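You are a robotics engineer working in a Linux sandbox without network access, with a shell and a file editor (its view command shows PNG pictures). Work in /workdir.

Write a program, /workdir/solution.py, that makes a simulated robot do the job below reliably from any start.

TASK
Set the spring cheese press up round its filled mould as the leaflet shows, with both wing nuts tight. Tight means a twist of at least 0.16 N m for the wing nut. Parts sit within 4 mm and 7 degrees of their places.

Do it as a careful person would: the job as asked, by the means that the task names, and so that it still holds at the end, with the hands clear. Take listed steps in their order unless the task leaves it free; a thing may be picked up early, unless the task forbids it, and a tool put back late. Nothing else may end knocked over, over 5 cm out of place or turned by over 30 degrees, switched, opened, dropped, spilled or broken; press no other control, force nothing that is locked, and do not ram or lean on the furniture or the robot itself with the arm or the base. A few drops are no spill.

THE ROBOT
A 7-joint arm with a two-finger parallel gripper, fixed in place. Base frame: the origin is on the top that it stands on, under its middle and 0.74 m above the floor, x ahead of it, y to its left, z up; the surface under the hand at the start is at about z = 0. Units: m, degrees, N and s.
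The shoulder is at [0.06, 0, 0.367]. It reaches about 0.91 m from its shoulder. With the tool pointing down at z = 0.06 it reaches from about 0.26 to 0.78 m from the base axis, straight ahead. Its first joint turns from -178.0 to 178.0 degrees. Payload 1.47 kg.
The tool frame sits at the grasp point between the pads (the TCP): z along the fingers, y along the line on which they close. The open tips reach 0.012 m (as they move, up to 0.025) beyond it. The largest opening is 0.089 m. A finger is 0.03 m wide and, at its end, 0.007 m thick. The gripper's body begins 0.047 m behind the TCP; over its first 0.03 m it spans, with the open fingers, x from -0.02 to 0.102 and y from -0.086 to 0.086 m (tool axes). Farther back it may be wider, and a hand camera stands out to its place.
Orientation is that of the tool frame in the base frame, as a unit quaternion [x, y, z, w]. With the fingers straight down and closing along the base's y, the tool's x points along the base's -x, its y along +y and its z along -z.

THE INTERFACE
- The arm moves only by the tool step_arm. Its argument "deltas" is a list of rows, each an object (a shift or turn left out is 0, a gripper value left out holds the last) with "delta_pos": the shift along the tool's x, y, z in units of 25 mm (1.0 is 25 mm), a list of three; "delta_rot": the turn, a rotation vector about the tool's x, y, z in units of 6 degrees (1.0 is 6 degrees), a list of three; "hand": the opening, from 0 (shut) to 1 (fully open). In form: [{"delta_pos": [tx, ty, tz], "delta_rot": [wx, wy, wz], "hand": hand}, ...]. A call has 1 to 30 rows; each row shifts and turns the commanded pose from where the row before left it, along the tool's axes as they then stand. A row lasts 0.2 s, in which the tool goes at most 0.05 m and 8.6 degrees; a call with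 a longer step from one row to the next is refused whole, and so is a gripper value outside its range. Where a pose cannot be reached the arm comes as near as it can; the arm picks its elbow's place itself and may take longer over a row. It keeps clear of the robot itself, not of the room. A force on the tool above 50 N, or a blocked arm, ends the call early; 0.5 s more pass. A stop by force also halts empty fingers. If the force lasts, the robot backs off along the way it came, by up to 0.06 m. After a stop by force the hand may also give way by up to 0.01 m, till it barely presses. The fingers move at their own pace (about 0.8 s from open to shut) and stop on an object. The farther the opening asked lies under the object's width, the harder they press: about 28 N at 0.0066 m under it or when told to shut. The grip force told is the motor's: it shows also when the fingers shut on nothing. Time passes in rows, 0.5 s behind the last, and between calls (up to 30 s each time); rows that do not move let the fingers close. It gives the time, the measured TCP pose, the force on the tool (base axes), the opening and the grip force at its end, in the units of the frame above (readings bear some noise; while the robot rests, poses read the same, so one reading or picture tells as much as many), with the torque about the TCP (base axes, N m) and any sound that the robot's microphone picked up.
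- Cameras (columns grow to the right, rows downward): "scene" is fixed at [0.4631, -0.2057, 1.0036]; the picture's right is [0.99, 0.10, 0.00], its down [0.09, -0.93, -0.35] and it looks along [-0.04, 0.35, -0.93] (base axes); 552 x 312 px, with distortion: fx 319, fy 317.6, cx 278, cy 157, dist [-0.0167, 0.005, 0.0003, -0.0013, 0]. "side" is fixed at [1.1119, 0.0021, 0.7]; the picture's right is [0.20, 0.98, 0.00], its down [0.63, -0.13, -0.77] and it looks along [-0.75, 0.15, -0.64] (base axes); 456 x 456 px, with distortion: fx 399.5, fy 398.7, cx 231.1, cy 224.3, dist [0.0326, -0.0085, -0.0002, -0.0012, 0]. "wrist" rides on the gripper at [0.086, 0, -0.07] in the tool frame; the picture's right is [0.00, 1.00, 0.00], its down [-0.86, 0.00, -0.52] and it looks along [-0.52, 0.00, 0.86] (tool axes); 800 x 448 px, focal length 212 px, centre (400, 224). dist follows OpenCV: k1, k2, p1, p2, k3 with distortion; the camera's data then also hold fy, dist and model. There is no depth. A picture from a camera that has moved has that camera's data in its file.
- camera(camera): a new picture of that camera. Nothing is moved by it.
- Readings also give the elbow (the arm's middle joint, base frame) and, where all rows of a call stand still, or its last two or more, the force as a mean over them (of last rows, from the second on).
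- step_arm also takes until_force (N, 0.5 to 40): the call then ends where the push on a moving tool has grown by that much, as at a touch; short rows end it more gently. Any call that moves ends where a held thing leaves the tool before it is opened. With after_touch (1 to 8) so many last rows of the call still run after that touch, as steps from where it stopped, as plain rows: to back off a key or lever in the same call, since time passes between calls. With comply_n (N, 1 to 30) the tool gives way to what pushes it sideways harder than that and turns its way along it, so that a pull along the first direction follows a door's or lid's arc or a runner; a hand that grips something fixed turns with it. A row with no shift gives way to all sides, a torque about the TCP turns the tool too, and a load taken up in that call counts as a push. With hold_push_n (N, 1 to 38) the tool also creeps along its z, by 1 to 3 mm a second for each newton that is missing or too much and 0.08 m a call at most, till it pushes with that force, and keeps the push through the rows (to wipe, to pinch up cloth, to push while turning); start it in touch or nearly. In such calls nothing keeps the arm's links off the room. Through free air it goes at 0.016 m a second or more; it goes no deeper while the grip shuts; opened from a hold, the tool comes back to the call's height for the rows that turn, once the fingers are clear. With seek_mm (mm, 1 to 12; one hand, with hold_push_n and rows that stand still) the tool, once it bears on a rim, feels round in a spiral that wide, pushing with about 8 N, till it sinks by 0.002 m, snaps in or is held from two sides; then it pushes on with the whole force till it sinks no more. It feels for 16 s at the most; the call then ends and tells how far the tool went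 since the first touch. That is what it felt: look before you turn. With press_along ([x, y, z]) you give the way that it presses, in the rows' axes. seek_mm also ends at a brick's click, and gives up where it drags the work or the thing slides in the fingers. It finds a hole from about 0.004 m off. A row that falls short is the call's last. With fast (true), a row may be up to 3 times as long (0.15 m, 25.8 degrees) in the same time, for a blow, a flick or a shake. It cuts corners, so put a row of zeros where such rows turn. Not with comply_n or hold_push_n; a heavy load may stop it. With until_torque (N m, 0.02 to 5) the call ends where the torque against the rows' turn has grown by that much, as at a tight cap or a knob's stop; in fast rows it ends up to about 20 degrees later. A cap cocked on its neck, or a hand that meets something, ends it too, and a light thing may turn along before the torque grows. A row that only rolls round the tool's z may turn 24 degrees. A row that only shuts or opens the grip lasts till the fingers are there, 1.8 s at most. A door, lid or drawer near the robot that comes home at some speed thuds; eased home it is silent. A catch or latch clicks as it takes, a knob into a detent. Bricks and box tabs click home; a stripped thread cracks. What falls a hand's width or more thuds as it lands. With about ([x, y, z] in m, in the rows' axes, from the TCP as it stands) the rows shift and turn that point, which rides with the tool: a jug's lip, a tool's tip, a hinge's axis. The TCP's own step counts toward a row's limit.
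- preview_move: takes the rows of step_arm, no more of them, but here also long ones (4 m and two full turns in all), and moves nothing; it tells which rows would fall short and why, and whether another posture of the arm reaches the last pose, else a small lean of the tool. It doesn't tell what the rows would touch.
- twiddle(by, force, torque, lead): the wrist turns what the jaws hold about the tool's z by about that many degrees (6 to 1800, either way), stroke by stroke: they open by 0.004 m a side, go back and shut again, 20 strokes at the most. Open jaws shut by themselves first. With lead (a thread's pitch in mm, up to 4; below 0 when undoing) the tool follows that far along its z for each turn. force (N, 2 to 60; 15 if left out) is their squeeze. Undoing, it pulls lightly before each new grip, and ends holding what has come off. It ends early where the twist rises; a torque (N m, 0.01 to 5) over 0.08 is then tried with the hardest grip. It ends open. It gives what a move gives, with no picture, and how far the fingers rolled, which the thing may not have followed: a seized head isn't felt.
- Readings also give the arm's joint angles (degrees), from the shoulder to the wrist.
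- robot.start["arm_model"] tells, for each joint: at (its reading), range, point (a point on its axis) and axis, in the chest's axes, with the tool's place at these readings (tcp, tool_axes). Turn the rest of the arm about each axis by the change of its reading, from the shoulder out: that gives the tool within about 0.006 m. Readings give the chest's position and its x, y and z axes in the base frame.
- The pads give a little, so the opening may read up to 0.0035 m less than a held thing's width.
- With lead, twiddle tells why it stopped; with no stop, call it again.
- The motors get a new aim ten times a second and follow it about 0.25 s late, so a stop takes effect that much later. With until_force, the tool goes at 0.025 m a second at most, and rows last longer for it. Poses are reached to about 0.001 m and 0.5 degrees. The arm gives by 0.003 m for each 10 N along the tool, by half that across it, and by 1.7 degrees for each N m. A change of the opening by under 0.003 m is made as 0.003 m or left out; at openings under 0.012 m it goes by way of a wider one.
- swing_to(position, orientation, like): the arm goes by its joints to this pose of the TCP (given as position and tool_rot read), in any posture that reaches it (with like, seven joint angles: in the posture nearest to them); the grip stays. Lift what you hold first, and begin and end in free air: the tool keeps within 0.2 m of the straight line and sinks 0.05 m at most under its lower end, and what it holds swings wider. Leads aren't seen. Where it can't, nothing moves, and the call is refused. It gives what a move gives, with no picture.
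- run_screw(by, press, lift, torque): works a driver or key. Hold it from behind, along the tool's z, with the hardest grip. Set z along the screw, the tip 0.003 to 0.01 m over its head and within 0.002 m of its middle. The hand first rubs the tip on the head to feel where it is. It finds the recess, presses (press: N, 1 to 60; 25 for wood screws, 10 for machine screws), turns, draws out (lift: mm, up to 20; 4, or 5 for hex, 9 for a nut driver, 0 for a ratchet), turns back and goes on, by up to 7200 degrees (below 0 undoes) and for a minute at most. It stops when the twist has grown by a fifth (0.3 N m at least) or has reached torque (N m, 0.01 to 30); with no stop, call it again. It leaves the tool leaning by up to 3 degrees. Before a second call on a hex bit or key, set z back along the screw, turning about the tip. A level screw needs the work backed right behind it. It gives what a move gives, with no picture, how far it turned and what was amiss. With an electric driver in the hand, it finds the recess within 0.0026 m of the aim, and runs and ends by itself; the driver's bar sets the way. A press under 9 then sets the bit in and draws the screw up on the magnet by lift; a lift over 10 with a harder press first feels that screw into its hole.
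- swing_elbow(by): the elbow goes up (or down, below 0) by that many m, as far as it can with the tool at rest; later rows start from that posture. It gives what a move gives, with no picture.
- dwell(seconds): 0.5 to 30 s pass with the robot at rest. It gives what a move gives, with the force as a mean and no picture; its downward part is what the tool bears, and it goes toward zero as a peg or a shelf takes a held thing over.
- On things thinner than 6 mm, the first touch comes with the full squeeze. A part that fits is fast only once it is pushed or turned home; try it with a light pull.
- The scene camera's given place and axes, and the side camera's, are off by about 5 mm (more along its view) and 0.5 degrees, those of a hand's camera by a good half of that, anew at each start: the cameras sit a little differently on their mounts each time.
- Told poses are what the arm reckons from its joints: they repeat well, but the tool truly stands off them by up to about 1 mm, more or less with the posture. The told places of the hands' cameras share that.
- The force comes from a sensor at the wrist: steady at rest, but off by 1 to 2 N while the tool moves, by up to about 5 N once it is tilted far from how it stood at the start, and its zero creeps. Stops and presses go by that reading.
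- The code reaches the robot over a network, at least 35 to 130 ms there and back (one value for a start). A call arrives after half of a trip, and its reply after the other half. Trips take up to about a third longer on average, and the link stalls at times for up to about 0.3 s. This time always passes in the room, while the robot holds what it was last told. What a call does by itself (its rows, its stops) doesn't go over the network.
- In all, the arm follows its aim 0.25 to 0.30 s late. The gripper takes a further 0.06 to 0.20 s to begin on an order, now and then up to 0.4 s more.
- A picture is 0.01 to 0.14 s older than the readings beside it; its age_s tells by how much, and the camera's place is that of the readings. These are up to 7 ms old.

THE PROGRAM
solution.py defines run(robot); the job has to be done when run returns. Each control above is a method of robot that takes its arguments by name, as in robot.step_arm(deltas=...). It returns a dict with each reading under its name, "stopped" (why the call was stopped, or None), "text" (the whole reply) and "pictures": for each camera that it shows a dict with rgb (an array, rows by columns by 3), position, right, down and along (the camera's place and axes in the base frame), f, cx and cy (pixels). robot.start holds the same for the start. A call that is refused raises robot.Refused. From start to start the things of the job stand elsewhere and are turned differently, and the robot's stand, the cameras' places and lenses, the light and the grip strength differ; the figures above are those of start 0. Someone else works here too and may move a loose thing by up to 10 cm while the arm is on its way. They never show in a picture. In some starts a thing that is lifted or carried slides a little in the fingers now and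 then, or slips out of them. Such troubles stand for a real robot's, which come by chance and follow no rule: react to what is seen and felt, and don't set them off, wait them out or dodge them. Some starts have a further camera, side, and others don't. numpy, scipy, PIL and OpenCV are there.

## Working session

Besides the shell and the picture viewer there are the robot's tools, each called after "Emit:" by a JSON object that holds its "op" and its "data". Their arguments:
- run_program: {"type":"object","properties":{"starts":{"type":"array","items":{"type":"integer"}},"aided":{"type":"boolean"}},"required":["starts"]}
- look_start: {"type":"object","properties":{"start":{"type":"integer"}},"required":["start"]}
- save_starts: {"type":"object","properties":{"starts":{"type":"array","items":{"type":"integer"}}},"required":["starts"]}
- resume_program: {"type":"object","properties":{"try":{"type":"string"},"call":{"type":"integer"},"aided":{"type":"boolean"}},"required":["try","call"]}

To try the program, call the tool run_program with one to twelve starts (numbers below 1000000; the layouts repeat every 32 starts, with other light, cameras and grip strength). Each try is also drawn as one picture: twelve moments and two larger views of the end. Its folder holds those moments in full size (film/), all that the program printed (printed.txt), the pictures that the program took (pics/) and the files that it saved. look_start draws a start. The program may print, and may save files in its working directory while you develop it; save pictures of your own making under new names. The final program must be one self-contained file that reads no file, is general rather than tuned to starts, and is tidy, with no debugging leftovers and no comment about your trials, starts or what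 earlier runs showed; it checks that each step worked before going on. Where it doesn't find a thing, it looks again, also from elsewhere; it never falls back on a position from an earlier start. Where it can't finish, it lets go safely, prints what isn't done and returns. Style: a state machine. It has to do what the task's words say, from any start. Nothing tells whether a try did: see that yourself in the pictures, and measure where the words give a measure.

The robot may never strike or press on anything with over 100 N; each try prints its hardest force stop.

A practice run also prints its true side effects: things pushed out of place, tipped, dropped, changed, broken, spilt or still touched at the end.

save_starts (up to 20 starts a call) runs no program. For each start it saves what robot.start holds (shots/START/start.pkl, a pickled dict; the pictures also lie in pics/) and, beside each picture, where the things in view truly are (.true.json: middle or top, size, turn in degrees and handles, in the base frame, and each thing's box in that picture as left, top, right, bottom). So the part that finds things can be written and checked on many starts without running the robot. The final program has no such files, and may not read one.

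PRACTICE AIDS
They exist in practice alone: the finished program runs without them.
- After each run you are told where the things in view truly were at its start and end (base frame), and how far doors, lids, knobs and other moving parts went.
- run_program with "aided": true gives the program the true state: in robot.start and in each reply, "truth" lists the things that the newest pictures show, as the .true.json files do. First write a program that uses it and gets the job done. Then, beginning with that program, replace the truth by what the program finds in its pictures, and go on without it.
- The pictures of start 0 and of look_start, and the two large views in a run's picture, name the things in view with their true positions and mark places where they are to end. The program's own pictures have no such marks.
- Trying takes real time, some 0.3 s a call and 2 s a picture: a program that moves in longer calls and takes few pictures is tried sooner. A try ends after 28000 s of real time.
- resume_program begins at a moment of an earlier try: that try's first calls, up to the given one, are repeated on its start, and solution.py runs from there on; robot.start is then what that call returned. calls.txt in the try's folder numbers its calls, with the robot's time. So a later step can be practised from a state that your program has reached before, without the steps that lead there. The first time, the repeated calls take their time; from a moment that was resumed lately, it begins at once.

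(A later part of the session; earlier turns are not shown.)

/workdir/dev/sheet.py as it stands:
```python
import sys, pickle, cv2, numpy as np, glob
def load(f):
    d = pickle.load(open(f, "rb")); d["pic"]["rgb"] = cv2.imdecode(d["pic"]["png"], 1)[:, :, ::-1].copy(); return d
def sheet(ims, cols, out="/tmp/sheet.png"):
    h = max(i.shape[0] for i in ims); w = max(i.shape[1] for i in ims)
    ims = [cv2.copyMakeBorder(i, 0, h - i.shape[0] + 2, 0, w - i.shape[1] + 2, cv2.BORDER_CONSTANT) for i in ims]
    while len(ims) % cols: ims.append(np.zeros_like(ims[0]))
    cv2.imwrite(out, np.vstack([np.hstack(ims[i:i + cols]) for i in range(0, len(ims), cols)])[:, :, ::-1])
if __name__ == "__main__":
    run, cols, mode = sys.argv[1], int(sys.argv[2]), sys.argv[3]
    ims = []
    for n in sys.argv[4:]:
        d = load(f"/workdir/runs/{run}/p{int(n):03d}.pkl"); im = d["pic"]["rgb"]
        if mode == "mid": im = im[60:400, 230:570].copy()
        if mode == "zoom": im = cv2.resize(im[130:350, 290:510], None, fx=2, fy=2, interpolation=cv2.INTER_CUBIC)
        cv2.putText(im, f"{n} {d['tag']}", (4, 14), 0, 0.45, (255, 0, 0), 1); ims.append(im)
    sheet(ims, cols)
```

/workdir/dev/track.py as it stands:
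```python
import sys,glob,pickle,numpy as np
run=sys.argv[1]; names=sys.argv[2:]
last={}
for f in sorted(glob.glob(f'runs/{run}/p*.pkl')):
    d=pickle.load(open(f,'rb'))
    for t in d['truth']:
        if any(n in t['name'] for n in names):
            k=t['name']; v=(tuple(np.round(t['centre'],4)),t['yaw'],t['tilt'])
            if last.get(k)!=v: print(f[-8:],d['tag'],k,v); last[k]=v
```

```bash
cd /workdir; python3 dev/summ.py 033 8 | cut -c1-150; sed -n '/STATE align wing nut/,$p' runs/033_start223/log.txt | grep -E "STATE|HAND|FIT|LOWER|SETBACK|PIC" | cut -c1-130 | head -90 | awk '/LOWER/{n++; if(n>6 && n<30) next} {print}'
```

```text
033_start219 probes spr3 win2 | maxF (np.float64(10.9), '110.2 carry mould') | torques ['0.26', '0.25']
     7.5 look_round None: leaflet err [ 3.2 -6.8 -0.1] yaw -0.6 lean 0/0
     110.2 carry mould: SETBACK the held thing left the tool; the commanded pose is now the measured one
     487.2 relocate wing nut
     521.3 stand_up wing nut: SETBACK the wing nut has slipped
     596.2 stand_up wing nut: FIT wing nut q 0.17 err [ 4.2 -3.6 -3.4] yaw 29.9 lean 121/0
     834.6 run_down wing nut: FIT wing nut q 0.57 err [3.1 0.4 2. ] yaw -0.5 lean 1/0
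033_start220 probes spr3 spr3 | maxF (np.float64(4.8), '502.1 start_thread wing nut') | torques ['0.25', '0.25']
     11.7 look_round None: leaflet err [5.6 3.2 0. ] yaw 0.5 lean 0/0
033_start221 probes win2 | maxF (np.float64(5.5), '355.7 pick wing nut') | torques ['0.25', '0.24']
     356.8 relocate wing nut
033_start222 probes - | maxF (np.float64(6.2), '670.5 run_down wing nut') | torques ['0.26', '0.25']
033_start223 probes spr2 win31 | maxF (np.float64(6.2), '380.6 pick wing nut') | torques ['0.26', '0.25']
     245.5 align spring: HAND spring q 0.46 err [ 2.4 -2.1  3.1] yaw 0.0 lean 0/0
     562.5 enter wing nut: SETBACK the wing nut does not go in
033_start224 probes win2 | maxF (np.float64(5.6), '541.0 start_thread wing nut') | torques ['0.24', '0.25']
     10.4 look_round None: leaflet err [8.7 2.3 0. ] yaw 0.2 lean 0/0
     74.0 pick drip dish: FIT drip dish q 0.01 err [-34.8  65.   -0. ] yaw 0.0 lean 0/0
     74.0 pick drip dish: SETBACK the drip dish is not where it was
     141.4 align drip dish: HAND drip dish q 0.32 err [-2.8  2.6  1.7] yaw 0.0 lean 4/8
     149.1 align drip dish: HAND drip dish q 0.43 err [-2.9 -1.9 -1.4] yaw 0.0 lean 4/5
033_start225 probes - | maxF (np.float64(6.8), '429.8 stand_up wing nut') | torques ['0.24', '0.26']
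     108.0 pick mould: FIT mould q 0.02 err [-67.7  35.7   0.1] yaw 0.0 lean 0/0
     108.0 pick mould: SETBACK the mould is not where it was
033_start226 probes spr3 | maxF (np.float64(7.2), '732.8 run_down wing nut') | torques ['0.27', '0.27']
     11.1 look_round None: leaflet err [7.5 1.6 0.1] yaw -0.4 lean 0/0
033_start227 probes spr3 spr3 | maxF (np.float64(5.4), '565.7 pick wing nut') | torques ['0.24', '0.24']
     153.8 carry follower: SETBACK the follower has slipped
     247.3 carry cross bar: SETBACK the cross bar has slipped
     265.0 survey cross bar: cross bar err [-0.4  0.1  0.1] yaw -0.0 lean 0/180
     295.5 pick cross bar: FIT cross bar q 0.81 err [-0.3  0.8  0.3] yaw -0.1 lean 0/180
     299.1 pick cross bar: FIT cross bar q 0.82 err [0.  0.5 0.4] yaw -0.0 lean 0/180
     309.9 align cross bar: HAND cross bar q 0.67 err [1.1 0.2 0.4] yaw -0.2 lean 0/180
     311.4 align cross bar: HAND cross bar q 0.68 err [0.6 0.3 1.2] yaw -0.3 lean 0/180
     323.8 check_fit cross bar: FIT cross bar q 0.71 err [0.6 0.3 1.1] yaw -0.3 lean 0/180
033_start228 probes - | maxF (np.float64(5.4), '577.1 run_down wing nut') | torques ['0.25', '0.25']
     272.9 check_fit spring: FIT spring q 0.27 err [-0.6  1.3  1.1] yaw 0.0 lean 2/0
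     272.9 inspect spring
033_start229 probes spr3 win3 | maxF (np.float64(6.6), '659.6 run_down wing nut') | torques ['0.26', '0.27']
     425.1 relocate wing nut
033_start230 probes - | maxF (np.float64(5.5), '891.2 run_down wing nut') | torques ['0.26', '0.27']
     178.2 inspect follower
     199.9 pick cross bar: SETBACK the cross bar has slipped
     253.7 pick cross bar: FIT cross bar q 0.42 err [40.4 27.9  0. ] yaw -0.0 lean 0/0
     253.7 pick cross bar: SETBACK the cross bar is not where it was
     311.4 pick cross bar: SETBACK the cross bar has slipped
     618.3 relocate wing nut
     667.2 stand_up wing nut: FIT wing nut q 0.12 err [ 5.4  2.2 -0.5] yaw -29.5 lean 0/0
     667.2 stand_up wing nut: SETBACK the wing nut is not where it was
STATE align wing nut
  PIC 56 
  HAND wing nut q 0.49 err [-0.8  0.2 -0.5] yaw 0.5 lean 0/0
  FIT base q 0.53 err [ 0.5  0.  -0.3] yaw -0.3 lean 0/0
  PIC 57 
  HAND wing nut q 0.50 err [-0.9  0.5 -0.1] yaw 0.3 lean 1/0
  FIT base q 0.58 err [ 1.  -0.2 -0.4] yaw -0.3 lean 0/0
STATE enter wing nut
LOWER 0 0 [0.5552 0.2222 0.1912] [-0.7  0.   0.1]
LOWER 1.3 0.0 [0.5565 0.2219 0.1922] [ 0.  -0.2  0.6]
LOWER 1.3 180.0 [0.5566 0.2211 0.1922] [-0.2 -0.4  0.7]
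LOWER 1.3 240.0 [0.5575 0.2226 0.1923] [ 0.  -0.2  0.7]
LOWER 1.3 60.0 [0.5553 0.2211 0.1924] [ 0.  -0.5  1.2]
LOWER 1.3 300.0 [0.5552 0.2233 0.1913] [-0.7 -0.7  0.8]
LOWER 3.9 282.85714285714283 [0.5574 0.2253 0.1922] [ 0.2 -0.5  0.7]
LOWER 3.9 257.14285714285717 [0.5594 0.224  0.1922] [-0.1 -0.2  0.7]
SETBACK the wing nut does not go in
STATE recover wing nut
STATE carry wing nut
STATE align wing nut
  PIC 58 
  HAND wing nut q 0.47 err [-0.   0.5  0.2] yaw -0.0 lean 1/0
  FIT base q 0.52 err [ 0.8 -0.2 -0.3] yaw -0.2 lean 0/0
  PIC 59 
  HAND wing nut q 0.46 err [-0.5  0.4 -0.5] yaw -0.2 lean 0/0
  FIT base q 0.52 err [ 0.5 -0.5 -0.3] yaw -0.2 lean 0/0
STATE enter wing nut
LOWER 0 0 [0.5547 0.2221 0.1874] [ 1.1  2.7 -1.4]
STATE start_thread wing nut
STATE check_fit wing nut
  PIC 60 
  FIT base q 0.58 err [ 1.1 -0.6 -0.2] yaw -0.1 lean 0/0
  FIT wing nut q 0.50 err [ 1.1 -0.1 -1. ] yaw 0.4 lean 1/0
STATE note_fit wing nut
STATE choose wing nut
STATE plan wing nut
STATE pick wing nut
  PIC 61 
  FIT wing nut q 0.54 err [-0.4  1.   0. ] yaw -0.2 lean 90/90
  PIC 62 
  FIT wing nut q 0.52 err [-0.3  0.3  0.1] yaw -0.2 lean 90/90
STATE stand_up wing nut
  PIC 63 
  FIT wing nut q 0.51 err [ 0.6 -0.7 -0.5] yaw 0.3 lean 0/0
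STATE plan wing nut
STATE pick wing nut
  PIC 64 
  FIT wing nut q 0.59 err [-0.2  0.3 -0.5] yaw 0.2 lean 0/0
  PIC 65 
  FIT wing nut q 0.54 err [-0.3  0.5 -0.5] yaw -0.1 lean 0/0
STATE carry wing nut
STATE align wing nut
  PIC 66 
  HAND wing nut q 0.50 err [-0.4  0.3 -0.8] yaw -0.2 lean 0/0
  FIT base q 0.57 err [ 0.7 -0.1 -0.3] yaw -0.3 lean 0/0
  PIC 67 
  HAND wing nut q 0.51 err [-1.   0.4 -0.8] yaw -0.1 lean 0/0
  FIT base q 0.53 err [ 0.7 -0.4 -0.3] yaw -0.3 lean 0/0
STATE enter wing nut
LOWER 0 0 [0.4387 0.0896 0.1876] [-2.2  0.5  1.2]
STATE start_thread wing nut
STATE check_fit wing nut
  PIC 68 
  FIT base q 0.65 err [ 1.4 -0.4 -0.3] yaw -0.0 lean 0/0
  FIT wing nut q 0.54 err [ 0.4  0.4 -0.5] yaw -0.5 lean 1/0
STATE note_fit wing nut
STATE choose wing nut
```

```bash
cd /workdir && sed -n '/STATE enter wing nut/,/SETBACK/p' runs/033_start223/log.txt | head -130 | grep -B1 LOWER | grep -v '^--' | paste - - | sed -E 's/ +[0-9.]+ follow p \[[^]]*\] (e \[[^]]*\]) .* T (\[[^]]*\]).*LOWER ([0-9.]+) ([0-9]+)[0-9.]*/\3 \4 \1 \2/' | cut -c1-150 | head -32; sed -n '/STATE enter wing nut/,/SETBACK/p' runs/033_start223/log.txt | head -10 | cut -c1-160
```

```text
0 0 e [0. 0. 0.] [0.01 0.02 0.  ] [0.5552 0.2222 0.1912] [-0.7  0.   0.1]
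1.3 0 e [0. 0. 0.] [0.01 0.05 0.  ] [0.5565 0.2219 0.1922] [ 0.  -0.2  0.6]
1.3 180 e [0. 0. 0.] [ 0.04  0.   -0.01] [0.5566 0.2211 0.1922] [-0.2 -0.4  0.7]
1.3 240 e [0. 0. 0.] [0.01 0.01 0.  ] [0.5575 0.2226 0.1923] [ 0.  -0.2  0.7]
1.3 60 e [0. 0. 0.] [0.07 0.08 0.  ] [0.5553 0.2211 0.1924] [ 0.  -0.5  1.2]
1.3 300 e [0. 0. 0.] [ 0.03  0.04 -0.01] [0.5552 0.2233 0.1913] [-0.7 -0.7  0.8]
1.3 120 e [0. 0. 0.] [ 0.02  0.04 -0.01] [0.5561 0.22   0.1924] [ 0.1 -0.3  0.8]
2.6 0 e [0. 0. 0.] [0.   0.05 0.01] [0.5545 0.2244 0.1923] [-0.1 -0.4  1. ]
2.6 180 e [0. 0. 0.] [ 0.03  0.04 -0.01] [0.5585 0.2197 0.1924] [ 0.4 -0.1  0.5]
2.6 36 e [0. 0. 0.] [ 0.02  0.02 -0.01] [0.5531 0.2215 0.1924] [-0.3 -0.3  0.9]
2.6 144 e [0. 0. 0.] [0. 0. 0.] [0.5566 0.2201 0.1923] [-0.3 -0.2  0.8]
2.6 216 e [0. 0. 0.] [0.   0.02 0.  ] [0.5587 0.2212 0.1923] [-0.1  0.   0.8]
2.6 324 e [0. 0. 0.] [ 0.03  0.05 -0.01] [0.5558 0.2241 0.1923] [ 0.3 -0.2  0.7]
3.9 0 e [0. 0. 0.] [ 0.01  0.04 -0.01] [0.5529 0.225  0.1923] [ 0.1 -0.2  0.9]
3.9 180 e [0. 0. 0.] [0.03 0.03 0.  ] [0.559  0.2191 0.1922] [ 0.2 -0.3  1. ]
3.9 25 e [0. 0. 0.] [-0.02  0.02 -0.01] [0.5526 0.2229 0.1921] [ 0.1 -0.2  1. ]
3.9 154 e [0. 0. 0.] [0.03 0.02 0.  ] [0.5574 0.2179 0.1922] [ 0.2 -0.1  0.8]
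3.9 205 e [0. 0. 0.] [0.02 0.03 0.  ] [0.56   0.2211 0.1923] [ 0.  -0.2  0.9]
3.9 334 e [0. 0. 0.] [0.01 0.06 0.  ] [0.5543 0.2254 0.1921] [ 0.2 -0.2  0.8]
2.6 72 e [0. 0. 0.] [-0.02  0.02  0.01] [0.5537 0.2203 0.1923] [-0.3 -0.2  1. ]
2.6 108 e [0. 0. 0.] [0.02 0.02 0.  ] [0.5554 0.2194 0.1922] [-0.2 -0.3  0.6]
2.6 252 e [0. 0. 0.] [-0.01  0.    0.  ] [0.5582 0.2232 0.1923] [-0.2 -0.1  0.8]
2.6 288 e [0. 0. 0.] [0.01 0.02 0.  ] [0.5571 0.2243 0.1923] [ 0.  -0.1  0.7]
3.9 51 e [0. 0. 0.] [ 0.01  0.03 -0.01] [0.5521 0.2207 0.1923] [-0.3 -0.4  1.1]
3.9 128 e [0. 0. 0.] [0.01 0.01 0.01] [0.5563 0.2178 0.1923] [-0.3 -0.3  0.8]
3.9 231 e [0. 0. 0.] [0.02 0.01 0.  ] [0.56   0.2224 0.1922] [-0.1 -0.3  0.6]
3.9 308 e [0. 0. 0.] [0.04 0.02 0.01] [0.556  0.226  0.1923] [ 0.2 -0.2  0.6]
3.9 77 e [0. 0. 0.] [0.01 0.01 0.  ] [0.5528 0.2194 0.1923] [-0.1 -0.3  0.9]
3.9 102 e [0. 0. 0.] [0.01 0.04 0.  ] [0.5545 0.2184 0.1922] [-0.2 -0.3  0.9]
3.9 282 e [0. 0. 0.] [0.05 0.04 0.01] [0.5574 0.2253 0.1922] [ 0.2 -0.5  0.7]
3.9 257 e [0. 0. 0.] [ 0.01 -0.01  0.01] [0.5594 0.224  0.1922] [-0.1 -0.2  0.7]
0 0 e [-0.6  0.4  0.4] [0.03 0.04 0.  ] [0.5547 0.2221 0.1874] [ 1.1  2.7 -1.4]
STATE enter wing nut
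  431.9 follow p [0.5553 0.2214 0.2245] e [-0.5 -0.3  0.3] [-0.2 -0.  -0.2] F [ 0.2 -0.3  0. ] T [ 0.03  0.03 -0.01] w 0.0159 [  24   20    0  109   -1   51 -11
  434.7 follow p [0.5549 0.2222 0.2194] e [0. 0. 0.] [0. 0. 0.] F [-0.7  0.   0.1] T [0.01 0.02 0.  ] w 0.0159 [  24   20    0  109   -1   50 -113] stopped in r
LOWER 0 0 [0.5552 0.2222 0.1912] [-0.7  0.   0.1]
  435.5 follow p [0.5557 0.2209 0.2236] e [ 0.8 -1.3  0.2] [ 0.1 -0.1  0. ] F [ 0.2 -0.2 -0.2] T [0.01 0.02 0.01] w 0.0159 [  24   20    0  109   -1   51 -114] 
  436.3 follow p [0.5559 0.2221 0.2242] e [ 1.1 -0.5  0. ] [ 0.2 -0.2  0. ] F [ 0.2 -0.3 -0.2] T [0.03 0.03 0.  ] w 0.0159 [  24   20    0  109   -1   51 -114] 
  439.0 follow p [0.5561 0.2217 0.2204] e [0. 0. 0.] [0. 0. 0.] F [ 0.  -0.2  0.6] T [0.01 0.05 0.  ] w 0.0159 [  24   20    1  109   -1   50 -114] stopped in r
LOWER 1.3 0.0 [0.5565 0.2219 0.1922] [ 0.  -0.2  0.6]
  439.8 follow p [0.555  0.2221 0.2245] e [-1.1  0.4  0.1] [0. 0. 0.] F [ 0.3 -0.2  0.1] T [0.03 0.03 0.  ] w 0.0159 [  24   20    1  109   -1   51 -114]   
  440.6 follow p [0.5565 0.2208 0.2246] e [-0.2 -0.1  0.4] [-0.1  0.5 -0. ] F [ 0.1 -0.2 -0.1] T [0.03 0.02 0.  ] w 0.0159 [  24   20    1  108   -1   52 -114] 
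```

```bash
cd /workdir && python3 dev/track.py 033_start227 "cross bar" | sed 's/np.float64//g' | cut -c1-120 | head -8; grep -E "STATE|PIC" runs/033_start227/log.txt | tr '\n' ' ' | grep -oE "STATE pick cross bar +PIC [0-9]+ +PIC [0-9]+"
```

```text
p001.pkl look_round None cross bar (((0.454), (0.082), (0.009)), -117.0, 0)
p036.pkl survey cross bar cross bar (((0.392), (0.115), (0.009)), -120.0, 180)
p044.pkl align cross bar cross bar (((0.4), (0.364), (0.232)), -179.0, 180)
p045.pkl align cross bar cross bar (((0.4), (0.364), (0.216)), -179.0, 180)
p046.pkl check_fit cross bar cross bar (((0.401), (0.364), (0.134)), -179.0, 180)
STATE pick cross bar   PIC 34    PIC 35
STATE pick cross bar   PIC 42    PIC 43
```

```bash
cd /workdir && python3 dev/sheet.py 033_start227 2 full 34 42 35 43
```

```text
(no output)
```

View /tmp/sheet.png

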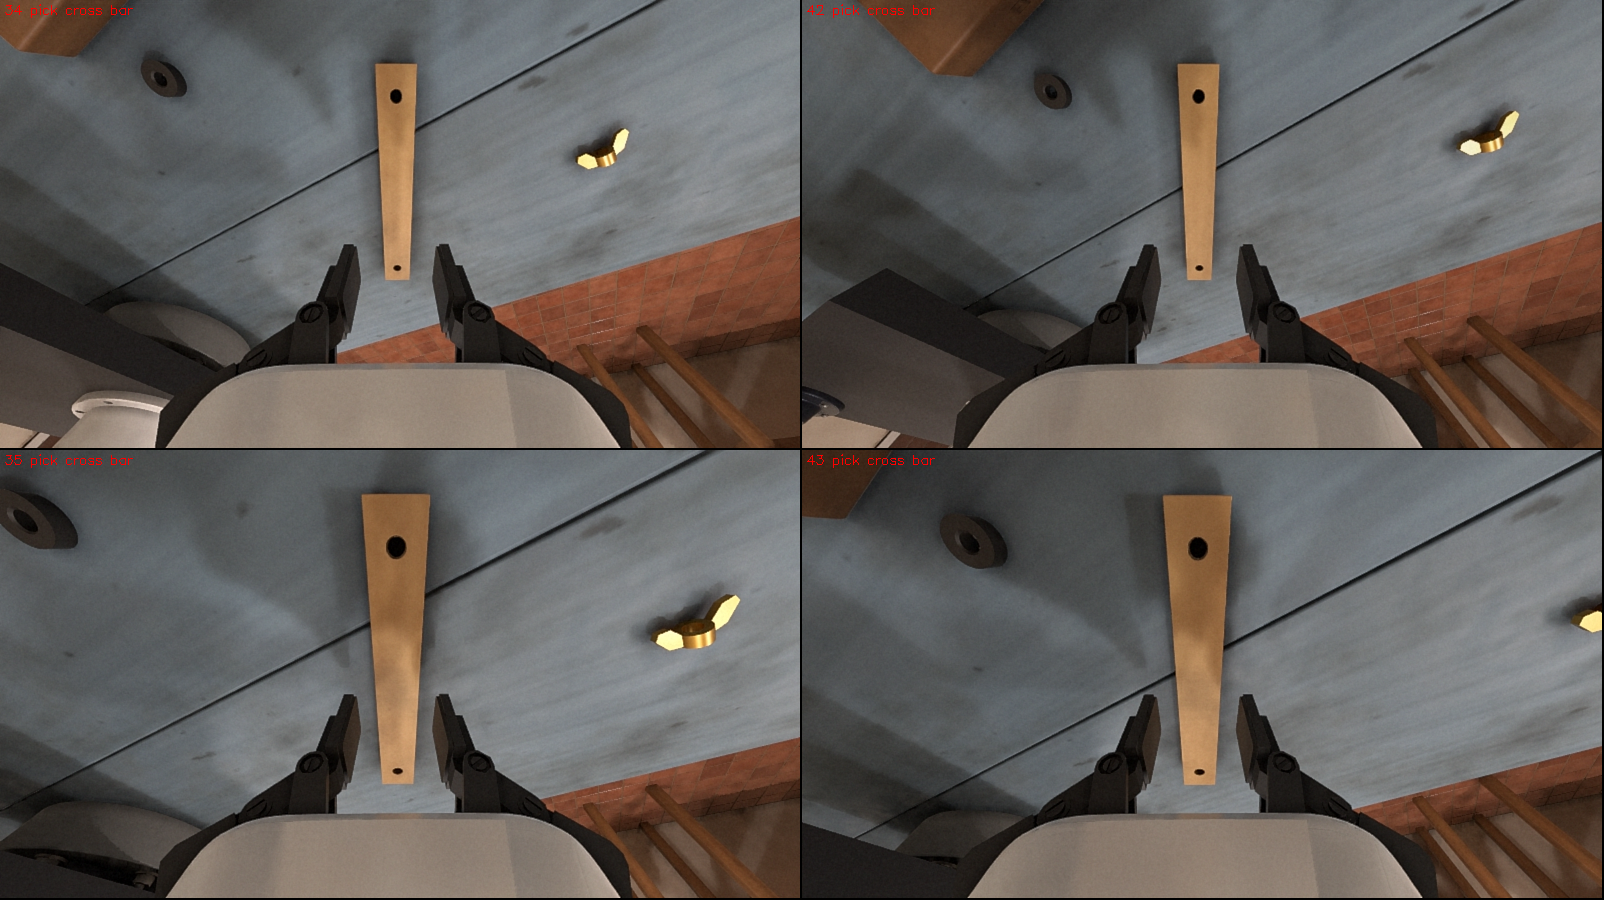

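Emit:
{"op": "run_program", "data": {"starts": [231,232,233,234,235,236,237,238,239,240,241,242], "aided": true}}

```text
start 231: the program ran to its end; ended at 795 s after 463 calls; force stops 0; side effects: none; picture: runs/034_start231/film.png
truly, at the start (base frame, m): press base middle [0.441, 0.171, 0.096], turned 16.0 degrees; drip dish middle [0.255, -0.033, 0.01], turned 20.0 degrees; filled cheese mould middle [0.22, 0.211, 0.036], turned -100.0 degrees; cheese follower middle [0.687, 0.0, 0.022], turned -2.0 degrees; cross bar middle [0.419, -0.107, 0.009], turned 104.0 degrees; press spring middle [0.657, 0.334, 0.014], turned 76.0 degrees; thrust collar middle [0.638, 0.189, 0.005], turned -41.0 degrees; press spring middle [0.57, -0.055, 0.014], turned 35.0 degrees; thrust collar middle [0.61, 0.119, 0.005], turned -6.0 degrees; wing nut middle [0.696, 0.204, 0.008], turned -135.0 degrees; wing nut middle [0.696, 0.126, 0.008], turned 128.0 degrees; cheese press leaflet middle [0.415, 0.401, 0.133], turned 0.0 degrees
truly, at the end (base frame, m): press base middle [0.44, 0.171, 0.096], turned 15.0 degrees; drip dish middle [0.44, 0.172, 0.042], turned 54.0 degrees; filled cheese mould middle [0.44, 0.171, 0.071], turned -114.0 degrees; cheese follower middle [0.44, 0.172, 0.103], turned 56.0 degrees; cross bar middle [0.44, 0.171, 0.134], turned -164.0 degrees; press spring middle [0.356, 0.147, 0.157], turned -140.0 degrees; thrust collar middle [0.354, 0.148, 0.175], turned 65.0 degrees; press spring middle [0.525, 0.195, 0.157], turned 129.0 degrees; thrust collar middle [0.525, 0.195, 0.176], turned 99.0 degrees; wing nut middle [0.355, 0.148, 0.191], turned 115.0 degrees; wing nut middle [0.525, 0.195, 0.191], turned -68.0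 degrees; cheese press leaflet middle [0.415, 0.401, 0.133], turned 0.0 degrees
The press is set up, and both wing nuts are tight.

start 232: the program ran to its end; ended at 782 s after 449 calls; force stops 0; side effects: none; picture: runs/034_start232/film.png
truly, at the start (base frame, m): press base middle [0.397, 0.249, 0.096], turned -8.0 degrees; drip dish middle [0.191, 0.115, 0.01], turned 13.0 degrees; filled cheese mould middle [0.192, 0.309, 0.036], turned 136.0 degrees; cheese follower middle [0.718, 0.278, 0.022], turned 123.0 degrees; cross bar middle [0.444, 0.035, 0.009], turned -132.0 degrees; press spring middle [0.357, 0.364, 0.014], turned 178.0 degrees; thrust collar middle [0.305, 0.089, 0.005], turned -47.0 degrees; press spring middle [0.578, 0.116, 0.014], turned -2.0 degrees; thrust collar middle [0.588, 0.27, 0.005], turned 124.0 degrees; wing nut middle [0.617, 0.217, 0.008], turned -154.0 degrees; wing nut middle [0.665, 0.117, 0.008], turned -155.0 degrees
truly, at the end (base frame, m): press base middle [0.397, 0.248, 0.096], turned -8.0 degrees; drip dish middle [0.398, 0.248, 0.042], turned -44.0 degrees; filled cheese mould middle [0.397, 0.248, 0.071], turned 97.0 degrees; cheese follower middle [0.396, 0.249, 0.103], turned 55.0 degrees; cross bar middle [0.398, 0.248, 0.134], turned 172.0 degrees; press spring middle [0.484, 0.236, 0.157], turned -164.0 degrees; thrust collar middle [0.31, 0.26, 0.176], turned 13.0 degrees; press spring middle [0.309, 0.261, 0.157], turned 60.0 degrees; thrust collar middle [0.484, 0.235, 0.175], turned -122.0 degrees; wing nut middle [0.484, 0.236, 0.191], turned 91.0 degrees; wing nut middle [0.31, 0.26, 0.191], turned 91.0 degrees; cheese press leaflet middle [0.394, 0.514, 0.133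], turned 3.0 degrees
The press is set up, and both wing nuts are tight.

start 233: the program ran to its end; ended at 811 s after 460 calls; force stops 0; side effects: none; picture: runs/034_start233/film.png
truly, at the start (base frame, m): press base middle [0.338, -0.095, 0.096], turned -39.0 degrees; drip dish middle [0.094, -0.185, 0.01], turned -47.0 degrees; filled cheese mould middle [0.209, 0.064, 0.036], turned -156.0 degrees; cheese follower middle [0.648, -0.26, 0.022], turned 130.0 degrees; cross bar middle [0.125, -0.306, 0.009], turned -134.0 degrees; press spring middle [0.484, -0.247, 0.014], turned -160.0 degrees; thrust collar middle [0.218, -0.352, 0.005], turned -166.0 degrees; press spring middle [0.503, -0.177, 0.014], turned -17.0 degrees; thrust collar middle [0.401, -0.251, 0.005], turned 79.0 degrees; wing nut middle [0.421, -0.379, 0.008], turned 30.0 degrees; wing nut middle [0.438, -0.29, 0.008], turned -33.0 degrees; cheese press leaflet middle [0.514, 0.075, 0.133], turned -45.0 degrees
truly, at the end (base frame, m): press base middle [0.338, -0.094, 0.096], turned -39.0 degrees; drip dish middle [0.337, -0.096, 0.042], turned -18.0 degrees; filled cheese mould middle [0.337, -0.096, 0.071], turned -135.0 degrees; cheese follower middle [0.337, -0.096, 0.103], turned 165.0 degrees; cross bar middle [0.339, -0.094, 0.134], turned -39.0 degrees; press spring middle [0.406, -0.15, 0.157], turned -105.0 degrees; thrust collar middle [0.27, -0.038, 0.175], turned -67.0 degrees; press spring middle [0.27, -0.038, 0.157], turned 4.0 degrees; thrust collar middle [0.407, -0.149, 0.175], turned 173.0 degrees; wing nut middle [0.27, -0.039, 0.191], turned 61.0 degrees; wing nut middle [0.406, -0.15, 0.191], turned 61.0 degrees; cheese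 press leaflet middle [0.514, 0.075, 0.133], turned -45.0 degrees
The press is set up, and both wing nuts are tight.

start 234: the program ran to its end; ended at 975 s after 516 calls; force stops 0; side effects: none; picture: runs/034_start234/film.png
truly, at the start (base frame, m): press base middle [0.387, 0.227, 0.096], turned -2.0 degrees; drip dish middle [0.2, 0.046, 0.01], turned 8.0 degrees; filled cheese mould middle [0.181, 0.286, 0.036], turned 104.0 degrees; cheese follower middle [0.624, 0.209, 0.022], turned 173.0 degrees; cross bar middle [0.48, 0.016, 0.009], turned 165.0 degrees; press spring middle [0.672, 0.018, 0.014], turned -60.0 degrees; thrust collar middle [0.712, 0.217, 0.005], turned 37.0 degrees; press spring middle [0.445, 0.347, 0.014], turned -13.0 degrees; thrust collar middle [0.653, 0.074, 0.005], turned -38.0 degrees; wing nut middle [0.569, 0.322, 0.008], turned 96.0 degrees; wing nut middle [0.586, -0.068, 0.008], turned 90.0 degrees; cheese press leaflet middle [0.337, 0.5, 0.133], turned 5.0 degrees
truly, at the end (base frame, m): press base middle [0.387, 0.227, 0.096], turned -2.0 degrees; drip dish middle [0.387, 0.226, 0.042], turned -11.0 degrees; filled cheese mould middle [0.387, 0.227, 0.071], turned 77.0 degrees; cheese follower middle [0.387, 0.228, 0.103], turned -131.0 degrees; cross bar middle [0.388, 0.228, 0.134], turned 178.0 degrees; press spring middle [0.299, 0.23, 0.157], turned 21.0 degrees; thrust collar middle [0.475, 0.225, 0.175], turned 110.0 degrees; press spring middle [0.475, 0.225, 0.157], turned 64.0 degrees; thrust collar middle [0.299, 0.23, 0.176], turned 51.0 degrees; wing nut middle [0.299, 0.229, 0.191], turned -77.0 degrees; wing nut middle [0.475, 0.224, 0.191], turned -83.0 degrees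; cheese press leaflet middle [0.337, 0.5, 0.133], turned 5.0 degrees
carry: the mould has slipped
pick: the wing nut is not where it was
The press is set up, and both wing nuts are tight.

start 235: the program ran to its end; ended at 934 s after 521 calls; force stops 0; side effects: none; picture: runs/034_start235/film.png
truly, at the start (base frame, m): press base middle [0.469, -0.176, 0.096], turned -42.0 degrees; drip dish middle [0.214, -0.113, 0.01], turned -78.0 degrees; filled cheese mould middle [0.375, 0.075, 0.036], turned -41.0 degrees; cheese follower middle [0.676, -0.34, 0.022], turned -156.0 degrees; cross bar middle [0.416, -0.471, 0.009], turned 143.0 degrees; press spring middle [0.339, -0.243, 0.014], turned -88.0 degrees; thrust collar middle [0.627, -0.429, 0.005], turned -12.0 degrees; press spring middle [0.451, -0.015, 0.014], turned 41.0 degrees; thrust collar middle [0.64, -0.174, 0.005], turned 113.0 degrees; wing nut middle [0.389, -0.288, 0.008], turned -24.0 degrees; wing nut middle [0.74, -0.243, 0.008], turned 49.0 degrees
truly, at the end (base frame, m): press base middle [0.468, -0.176, 0.096], turned -42.0 degrees; drip dish middle [0.468, -0.176, 0.042], turned -108.0 degrees; filled cheese mould middle [0.469, -0.177, 0.071], turned -103.0 degrees; cheese follower middle [0.47, -0.176, 0.103], turned 146.0 degrees; cross bar middle [0.469, -0.175, 0.134], turned 138.0 degrees; press spring middle [0.404, -0.116, 0.157], turned 5.0 degrees; thrust collar middle [0.534, -0.235, 0.175], turned 71.0 degrees; press spring middle [0.534, -0.236, 0.157], turned 25.0 degrees; thrust collar middle [0.404, -0.117, 0.175], turned 146.0 degrees; wing nut middle [0.533, -0.235, 0.191], turned 58.0 degrees; wing nut middle [0.404, -0.117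, 0.191], turned 56.0 degrees; cheese press leaflet middle [0.642, 0.063, 0.133], turned -46.0 degrees
pick: the mould is not where it was
carry: the collar has slipped
The press is set up, and both wing nuts are tight.

start 236: the program ran to its end; ended at 815 s after 464 calls; force stops 0; side effects: none; picture: runs/034_start236/film.png
truly, at the start (base frame, m): press base middle [0.207, 0.487, 0.096], turned 72.0 degrees; drip dish middle [0.095, 0.72, 0.01], turned -92.0 degrees; filled cheese mould middle [0.267, 0.738, 0.036], turned 149.0 degrees; cheese follower middle [0.135, 0.278, 0.022], turned 116.0 degrees; cross bar middle [0.066, 0.531, 0.009], turned -88.0 degrees; press spring middle [-0.118, 0.301, 0.014], turned 47.0 degrees; thrust collar middle [0.285, 0.19, 0.005], turned 11.0 degrees; press spring middle [-0.013, 0.393, 0.014], turned 32.0 degrees; thrust collar middle [0.264, 0.275, 0.005], turned 152.0 degrees; wing nut middle [-0.04, 0.451, 0.008], turned 155.0 degrees; wing nut middle [0.0, 0.598, 0.008], turned -142.0 degrees
truly, at the end (base frame, m): press base middle [0.207, 0.487, 0.096], turned 72.0 degrees; drip dish middle [0.207, 0.487, 0.042], turned -51.0 degrees; filled cheese mould middle [0.207, 0.487, 0.071], turned 101.0 degrees; cheese follower middle [0.208, 0.487, 0.103], turned 69.0 degrees; cross bar middle [0.207, 0.488, 0.134], turned -108.0 degrees; press spring middle [0.233, 0.572, 0.157], turned 52.0 degrees; thrust collar middle [0.18, 0.404, 0.176], turned -50.0 degrees; press spring middle [0.181, 0.404, 0.157], turned 104.0 degrees; thrust collar middle [0.233, 0.571, 0.175], turned 101.0 degrees; wing nut middle [0.233, 0.571, 0.191], turned 173.0 degrees; wing nut middle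 [0.18, 0.403, 0.191], turned 173.0 degrees; cheese press leaflet middle [0.448, 0.557, 0.133], turned -90.0 degrees
The press is set up, and both wing nuts are tight.

start 237: the program ran to its end; ended at 799 s after 456 calls; force stops 0; side effects: none; picture: runs/034_start237/film.png
truly, at the start (base frame, m): press base middle [0.444, 0.173, 0.096], turned -96.0 degrees; drip dish middle [0.205, -0.024, 0.01], turned -10.0 degrees; filled cheese mould middle [0.215, 0.218, 0.036], turned 1.0 degrees; cheese follower middle [0.762, 0.18, 0.022], turned -133.0 degrees; cross bar middle [0.344, -0.104, 0.009], turned 89.0 degrees; press spring middle [0.688, -0.045, 0.014], turned -83.0 degrees; thrust collar middle [0.709, 0.047, 0.005], turned -88.0 degrees; press spring middle [0.654, 0.163, 0.014], turned 97.0 degrees; thrust collar middle [0.514, 0.014, 0.005], turned -94.0 degrees; wing nut middle [0.575, 0.049, 0.008], turned 24.0 degrees; wing nut middle [0.531, -0.044, 0.008], turned -59.0 degrees; cheese press leaflet middle [0.351, 0.418, 0.133], turned 1.0 degrees
truly, at the end (base frame, m): press base middle [0.443, 0.173, 0.096], turned -96.0 degrees; drip dish middle [0.443, 0.173, 0.042], turned 77.0 degrees; filled cheese mould middle [0.444, 0.173, 0.071], turned -93.0 degrees; cheese follower middle [0.445, 0.174, 0.103], turned 160.0 degrees; cross bar middle [0.444, 0.173, 0.134], turned -96.0 degrees; press spring middle [0.453, 0.26, 0.157], turned -89.0 degrees; thrust collar middle [0.453, 0.261, 0.176], turned -94.0 degrees; press spring middle [0.434, 0.085, 0.157], turned 74.0 degrees; thrust collar middle [0.434, 0.086, 0.175], turned -24.0 degrees; wing nut middle [0.434, 0.085, 0.191], turned 180.0 degrees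; wing nut middle [0.453, 0.26, 0.191], turned -162.0 degrees; cheese press leaflet middle [0.351, 0.418, 0.133], turned 1.0 degrees
carry: the mould has slipped
The press is set up, and both wing nuts are tight.

start 238: the program ran to its end; ended at 776 s after 448 calls; force stops 0; side effects: none; picture: runs/034_start238/film.png
truly, at the start (base frame, m): press base middle [0.33, 0.292, 0.096], turned 5.0 degrees; drip dish middle [0.094, 0.277, 0.01], turned -5.0 degrees; filled cheese mould middle [0.05, 0.397, 0.036], turned 91.0 degrees; cheese follower middle [0.532, 0.389, 0.022], turned -169.0 degrees; cross bar middle [0.338, 0.166, 0.009], turned 178.0 degrees; press spring middle [0.332, 0.417, 0.014], turned 33.0 degrees; thrust collar middle [0.279, 0.084, 0.005], turned -151.0 degrees; press spring middle [0.448, 0.407, 0.014], turned -165.0 degrees; thrust collar middle [0.574, 0.107, 0.005], turned -165.0 degrees; wing nut middle [0.69, 0.189, 0.008], turned -112.0 degrees; wing nut middle [0.521, 0.208, 0.008], turned 57.0 degrees
truly, at the end (base frame, m): press base middle [0.331, 0.291, 0.096], turned 5.0 degrees; drip dish middle [0.331, 0.291, 0.042], turned -91.0 degrees; filled cheese mould middle [0.331, 0.292, 0.071], turned 6.0 degrees; cheese follower middle [0.331, 0.293, 0.103], turned -123.0 degrees; cross bar middle [0.331, 0.292, 0.134], turned -175.0 degrees; press spring middle [0.418, 0.3, 0.157], turned 99.0 degrees; thrust collar middle [0.418, 0.299, 0.175], turned -61.0 degrees; press spring middle [0.243, 0.283, 0.157], turned -130.0 degrees; thrust collar middle [0.244, 0.282, 0.175], turned -68.0 degrees; wing nut middle [0.243, 0.283, 0.191], turned 109.0 degrees; wing nut middle [0.418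, 0.299, 0.191], turned 98.0 degrees; cheese press leaflet middle [0.355, 0.569, 0.133], turned 0.0 degrees
The press is set up, and both wing nuts are tight.

start 239: the program ran to its end; ended at 813 s after 465 calls; force stops 0; side effects: none; picture: runs/034_start239/film.png
truly, at the start (base frame, m): press base middle [0.422, 0.352, 0.096], turned 0.0 degrees; drip dish middle [0.179, 0.167, 0.01], turned -14.0 degrees; filled cheese mould middle [0.214, 0.351, 0.036], turned 61.0 degrees; cheese follower middle [0.606, 0.239, 0.022], turned 78.0 degrees; cross bar middle [0.343, 0.142, 0.009], turned -99.0 degrees; press spring middle [0.586, 0.058, 0.014], turned 101.0 degrees; thrust collar middle [0.449, 0.211, 0.005], turned -72.0 degrees; press spring middle [0.483, 0.109, 0.014], turned 95.0 degrees; thrust collar middle [0.606, 0.131, 0.005], turned 170.0 degrees; wing nut middle [0.501, 0.155, 0.008], turned 164.0 degrees; wing nut middle [0.704, 0.171, 0.008], turned -44.0 degrees
truly, at the end (base frame, m): press base middle [0.422, 0.351, 0.096], turned 0.0 degrees; drip dish middle [0.422, 0.351, 0.042], turned -76.0 degrees; filled cheese mould middle [0.422, 0.352, 0.071], turned 46.0 degrees; cheese follower middle [0.422, 0.353, 0.103], turned 123.0 degrees; cross bar middle [0.422, 0.352, 0.134], turned 180.0 degrees; press spring middle [0.51, 0.352, 0.157], turned -159.0 degrees; thrust collar middle [0.334, 0.352, 0.175], turned -22.0 degrees; press spring middle [0.333, 0.351, 0.157], turned 111.0 degrees; thrust collar middle [0.51, 0.352, 0.175], turned -102.0 degrees; wing nut middle [0.51, 0.351, 0.191], turned 94.0 degrees; wing nut middle [0.334, 0.351, 0.191], turned 96.0 degrees; cheese press leaflet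 middle [0.435, 0.557, 0.133], turned -4.0 degrees
The press is set up, and both wing nuts are tight.

start 240: the program ran to its end; ended at 807 s after 451 calls; force stops 0; side effects: none; picture: runs/034_start240/film.png
truly, at the start (base frame, m): press base middle [0.3, 0.23, 0.096], turned 0.0 degrees; drip dish middle [0.233, 0.032, 0.01], turned 88.0 degrees; filled cheese mould middle [0.059, 0.32, 0.036], turned 36.0 degrees; cheese follower middle [0.69, 0.184, 0.022], turned 10.0 degrees; cross bar middle [0.48, 0.22, 0.009], turned 98.0 degrees; press spring middle [0.416, -0.001, 0.014], turned -65.0 degrees; thrust collar middle [0.508, 0.038, 0.005], turned -106.0 degrees; press spring middle [0.319, -0.014, 0.014], turned 82.0 degrees; thrust collar middle [0.592, 0.326, 0.005], turned 160.0 degrees; wing nut middle [0.254, 0.36, 0.008], turned -48.0 degrees; wing nut middle [0.611, 0.055, 0.008], turned -102.0 degrees
truly, at the end (base frame, m): press base middle [0.3, 0.229, 0.096], turned 0.0 degrees; drip dish middle [0.301, 0.229, 0.042], turned 68.0 degrees; filled cheese mould middle [0.301, 0.228, 0.071], turned 96.0 degrees; cheese follower middle [0.301, 0.229, 0.103], turned 39.0 degrees; cross bar middle [0.301, 0.23, 0.134], turned 0.0 degrees; press spring middle [0.388, 0.23, 0.157], turned 21.0 degrees; thrust collar middle [0.389, 0.229, 0.176], turned -19.0 degrees; press spring middle [0.213, 0.228, 0.157], turned 159.0 degrees; thrust collar middle [0.213, 0.229, 0.175], turned -140.0 degrees; wing nut middle [0.212, 0.228, 0.191], turned 98.0 degrees; wing nut middle [0.388, 0.23, 0.191], turned -80.0 degrees; cheese press leaflet middle [0.338, 0.514, 0.133], turned 3.0 degrees
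The press is set up, and both wing nuts are tight.

start 241: the program ran to its end; ended at 810 s after 463 calls; force stops 0; side effects: none; picture: runs/034_start241/film.png
truly, at the start (base frame, m): press base middle [0.519, 0.301, 0.096], turned -4.0 degrees; drip dish middle [0.254, 0.17, 0.01], turned -35.0 degrees; filled cheese mould middle [0.192, 0.364, 0.036], turned -80.0 degrees; cheese follower middle [0.758, 0.301, 0.022], turned -167.0 degrees; cross bar middle [0.456, 0.148, 0.009], turned -2.0 degrees; press spring middle [0.637, 0.135, 0.014], turned 25.0 degrees; thrust collar middle [0.707, 0.201, 0.005], turned 108.0 degrees; press spring middle [0.859, 0.22, 0.014], turned -111.0 degrees; thrust collar middle [0.685, 0.113, 0.005], turned -103.0 degrees; wing nut middle [0.589, 0.058, 0.008], turned -58.0 degrees; wing nut middle [0.457, 0.045, 0.008], turned -169.0 degrees; tin whey basin middle [-0.04, 0.573, 0.031], turned -90.0 degrees
truly, at the end (base frame, m): press base middle [0.52, 0.3, 0.096], turned -4.0 degrees; drip dish middle [0.52, 0.302, 0.042], turned -68.0 degrees; filled cheese mould middle [0.52, 0.301, 0.071], turned -100.0 degrees; cheese follower middle [0.52, 0.301, 0.103], turned -111.0 degrees; cross bar middle [0.52, 0.301, 0.134], turned -4.0 degrees; press spring middle [0.607, 0.294, 0.157], turned 108.0 degrees; thrust collar middle [0.607, 0.293, 0.176], turned 162.0 degrees; press spring middle [0.433, 0.307, 0.157], turned -26.0 degrees; thrust collar middle [0.433, 0.308, 0.175], turned -32.0 degrees; wing nut middle [0.432, 0.307, 0.191], turned 95.0 degrees; wing nut middle [0.608, 0.294, 0.191], turned -85.0 degrees; cheese press leaflet middle [0.542, 0.522, 0.133], turned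 -1.0 degrees
The press is set up, and both wing nuts are tight.

start 242: the program ran to its end; ended at 921 s after 499 calls; force stops 0; side effects: none; picture: runs/034_start242/film.png
truly, at the start (base frame, m): press base middle [0.45, 0.13, 0.096], turned 0.0 degrees; drip dish middle [0.228, 0.049, 0.01], turned 9.0 degrees; filled cheese mould middle [0.153, 0.295, 0.036], turned -34.0 degrees; cheese follower middle [0.74, 0.155, 0.022], turned -27.0 degrees; cross bar middle [0.401, -0.099, 0.009], turned 66.0 degrees; press spring middle [0.598, 0.158, 0.014], turned 145.0 degrees; thrust collar middle [0.493, 0.0, 0.005], turned -127.0 degrees; press spring middle [0.616, 0.11, 0.014], turned -47.0 degrees; thrust collar middle [0.625, 0.23, 0.005], turned -76.0 degrees; wing nut middle [0.771, 0.03, 0.008], turned -59.0 degrees; wing nut middle [0.55, -0.078, 0.008], turned -138.0 degrees; cheese press leaflet middle [0.461, 0.372, 0.133], turned 0.0 degrees
truly, at the end (base frame, m): press base middle [0.448, 0.131, 0.096], turned -1.0 degrees; drip dish middle [0.448, 0.132, 0.042], turned 9.0 degrees; filled cheese mould middle [0.448, 0.131, 0.071], turned -160.0 degrees; cheese follower middle [0.448, 0.131, 0.103], turned 2.0 degrees; cross bar middle [0.449, 0.132, 0.134], turned -1.0 degrees; press spring middle [0.537, 0.129, 0.157], turned -141.0 degrees; thrust collar middle [0.537, 0.129, 0.176], turned -35.0 degrees; press spring middle [0.361, 0.134, 0.157], turned 112.0 degrees; thrust collar middle [0.361, 0.133, 0.175], turned 87.0 degrees; wing nut middle [0.36, 0.133, 0.191], turned -82.0 degrees; wing nut middle [0.536, 0.129, 0.191], turned 85.0 degrees; cheese press leaflet middle [0.461, 0.372, 0.133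], turned 0.0 degrees
pick: the mould is not where it was
carry: the mould has slipped
The press is set up, and both wing nuts are tight.
```

```bash
cd /workdir; python3 dev/summ.py 034 8 | cut -c1-140 | grep -v "look_round None: leaflet"; python3 dev/slips.py 03 | tail -22
```

```text
034_start231 probes spr2 col3 | maxF (np.float64(7.2), '714.6 run_down wing nut') | torques ['0.26', '0.24']
034_start232 probes - | maxF (np.float64(4.8), '508.2 start_thread wing nut') | torques ['0.25', '0.26']
034_start233 probes - | maxF (np.float64(7.7), '444.8 start_thread wing nut') | torques ['0.26', '0.26']
034_start234 probes win3 | maxF (np.float64(7.6), '553.6 start_thread wing nut') | torques ['0.25', '0.27']
     123.3 carry mould: SETBACK the mould has slipped
     412.4 align collar: HAND collar q 0.26 err [ 0.4  1.4 -0.3] yaw 0.0 lean 1/0
     435.1 pick wing nut: FIT wing nut q 0.00 err [53.6 60.4  0.6] yaw -51.9 lean 121/121
     435.1 pick wing nut: SETBACK the wing nut is not where it was
034_start235 probes spr3 col3 win2 | maxF (np.float64(7.8), '581.1 start_thread wing nut') | torques ['0.26', '0.24']
     111.7 pick mould: FIT mould q 0.00 err [ 44.  -66.5  -0. ] yaw 0.0 lean 0/0
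     111.7 pick mould: SETBACK the mould is not where it was
     362.8 carry collar: SETBACK the collar has slipped
     501.0 relocate wing nut
034_start236 probes - | maxF (np.float64(6.6), '484.9 stand_up wing nut') | torques ['0.24', '0.26']
034_start237 probes - | maxF (np.float64(5.9), '459.7 start_thread wing nut') | torques ['0.24', '0.28']
     115.2 carry mould: SETBACK the mould has slipped
034_start238 probes spr3 | maxF (np.float64(5.3), '425.1 start_thread wing nut') | torques ['0.26', '0.24']
034_start239 probes spr3 spr3 | maxF (np.float64(6.3), '448.0 start_thread wing nut') | torques ['0.28', '0.29']
034_start240 probes - | maxF (np.float64(7.1), '618.3 run_down wing nut') | torques ['0.28', '0.25']
     84.2 align drip dish: HAND drip dish q 0.26 err [-0.5  1.5  2.9] yaw 0.0 lean 4/9
     91.9 align drip dish: HAND drip dish q 0.30 err [-3.4  0.5  3. ] yaw 0.0 lean 5/9
     250.9 align spring: HAND spring q 0.54 err [ 1.   0.1 -4.2] yaw 0.0 lean 0/0
     359.0 align collar: HAND collar q 0.25 err [0.4 1.3 0.6] yaw 0.0 lean 0/1
034_start241 probes spr3 win3 | maxF (np.float64(5.1), '425.1 enter wing nut') | torques ['0.24', '0.24']
     229.0 align spring: HAND spring q 0.25 err [-0.   0.7 -0.5] yaw 0.0 lean 1/0
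     232.4 align spring: HAND spring q 0.27 err [ 0.5  0.6 -0.3] yaw 0.0 lean 1/0
034_start242 probes spr3 spr3 | maxF (np.float64(6.6), '789.5 run_down wing nut') | torques ['0.26', '0.26']
     82.5 align drip dish: HAND drip dish q 0.48 err [-0.5 -3.  -1.4] yaw 0.0 lean 1/0
     90.2 align drip dish: HAND drip dish q 0.49 err [-0.2 -3.3 -2.6] yaw 0.0 lean 0/1
     110.6 pick mould: FIT mould q 0.03 err [49.8 11.8  0. ] yaw 0.0 lean 0/0
     110.6 pick mould: SETBACK the mould is not where it was
     169.9 carry mould: SETBACK the mould has slipped
030_start141 carry mould hand [0.216 0.219 0.14 ] -> [([0.224, 0.223, 0.036], 0)]
030_start144 pick drip dish hand [ 0.24  -0.021  0.062] -> [([0.241, 0.025, 0.01], 0)]
030_start144 carry cross bar hand [0.48  0.221 0.062] -> [([0.477, 0.22, 0.009], 0)]
032_start141 carry drip dish hand [0.33  0.051 0.279] -> [([0.262, 0.12, 0.01], 180)]
032_start152 relocate wing nut hand [0.768 0.15  0.138] -> [([0.757, 0.121, 0.011], 0)]
032_start155 carry mould hand [ 0.479 -0.045  0.337] -> [([0.526, -0.056, 0.036], 0)]
032_start156 stand_up wing nut hand [0.472 0.08  0.36 ] -> [([0.694, -0.063, 0.008], 90)]
033_start219 carry mould hand [ 0.449 -0.04   0.266] -> [([0.438, -0.04, 0.036], 0)]
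033_start219 stand_up wing nut hand [ 0.076 -0.538  0.1  ] -> [([0.043, -0.58, 0.008], 90)]
033_start227 carry follower hand [0.714 0.328 0.142] -> [([0.715, 0.329, 0.022], 0)]
033_start227 carry cross bar hand [0.453 0.082 0.141] -> [([0.392, 0.115, 0.009], 180)]
033_start230 pick cross bar hand [ 0.282 -0.347  0.054] -> []
033_start230 pick cross bar hand [ 0.232 -0.366  0.055] -> [([0.234, -0.369, 0.009], 0)]
034_start234 carry mould hand [0.182 0.289 0.14 ] -> [([0.171, 0.296, 0.036], 0)]
034_start235 carry collar hand [ 0.626 -0.427  0.141] -> [([0.598, -0.408, 0.005], 0)]
034_start237 carry mould hand [0.216 0.221 0.14 ] -> [([0.199, 0.237, 0.036], 0)]
034_start242 carry mould hand [0.102 0.285 0.2  ] -> [([0.098, 0.287, 0.036], 0)]
```

```bash
cd /workdir && ls runs | tail -60 | grep -v "^03[234]" | tail -8; ls runs/031*; ls -t dev | head -8; sed -n 28,40p runs/032_start141/calls.txt | tr '\n' ';'; ls /tmp/*.py 2>/dev/null | head; python3 dev/sheet.py 032_start141 3 mid 11 12 19 20 14 15
```

```text
030_start145
030_start146
030_start148
030_start149
030_start150
030_start169
030_start211
031_start141
calls.txt
film
film.png
log.txt
pics
printed.txt
solution.py
b21.py
cal_032_start158.pkl
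cal_032_start157.pkl
cal_032_start156.pkl
cal_032_start155.pkl
cal_032_start154.pkl
cal_032_start153.pkl
cal_032_start152.pkl
28 73.5 s step_arm;29 73.6 s camera;30 75.5 s step_arm;31 76.7 s step_arm;32 77.8 s step_arm;33 78.6 s step_arm;34 80.5 s step_arm;35 81.9 s swing_to;36 83.0 s dwell;37 83.9 s step_arm;38 85.5 s step_arm;39 85.6 s camera;40 87.3 s swing_to;/tmp/az.py
/tmp/c2_old.py
/tmp/c3_old.py
/tmp/lr.py
/tmp/mem.py
/tmp/sol_debug1.py
/tmp/sol_keep.py
/tmp/t1.py
```

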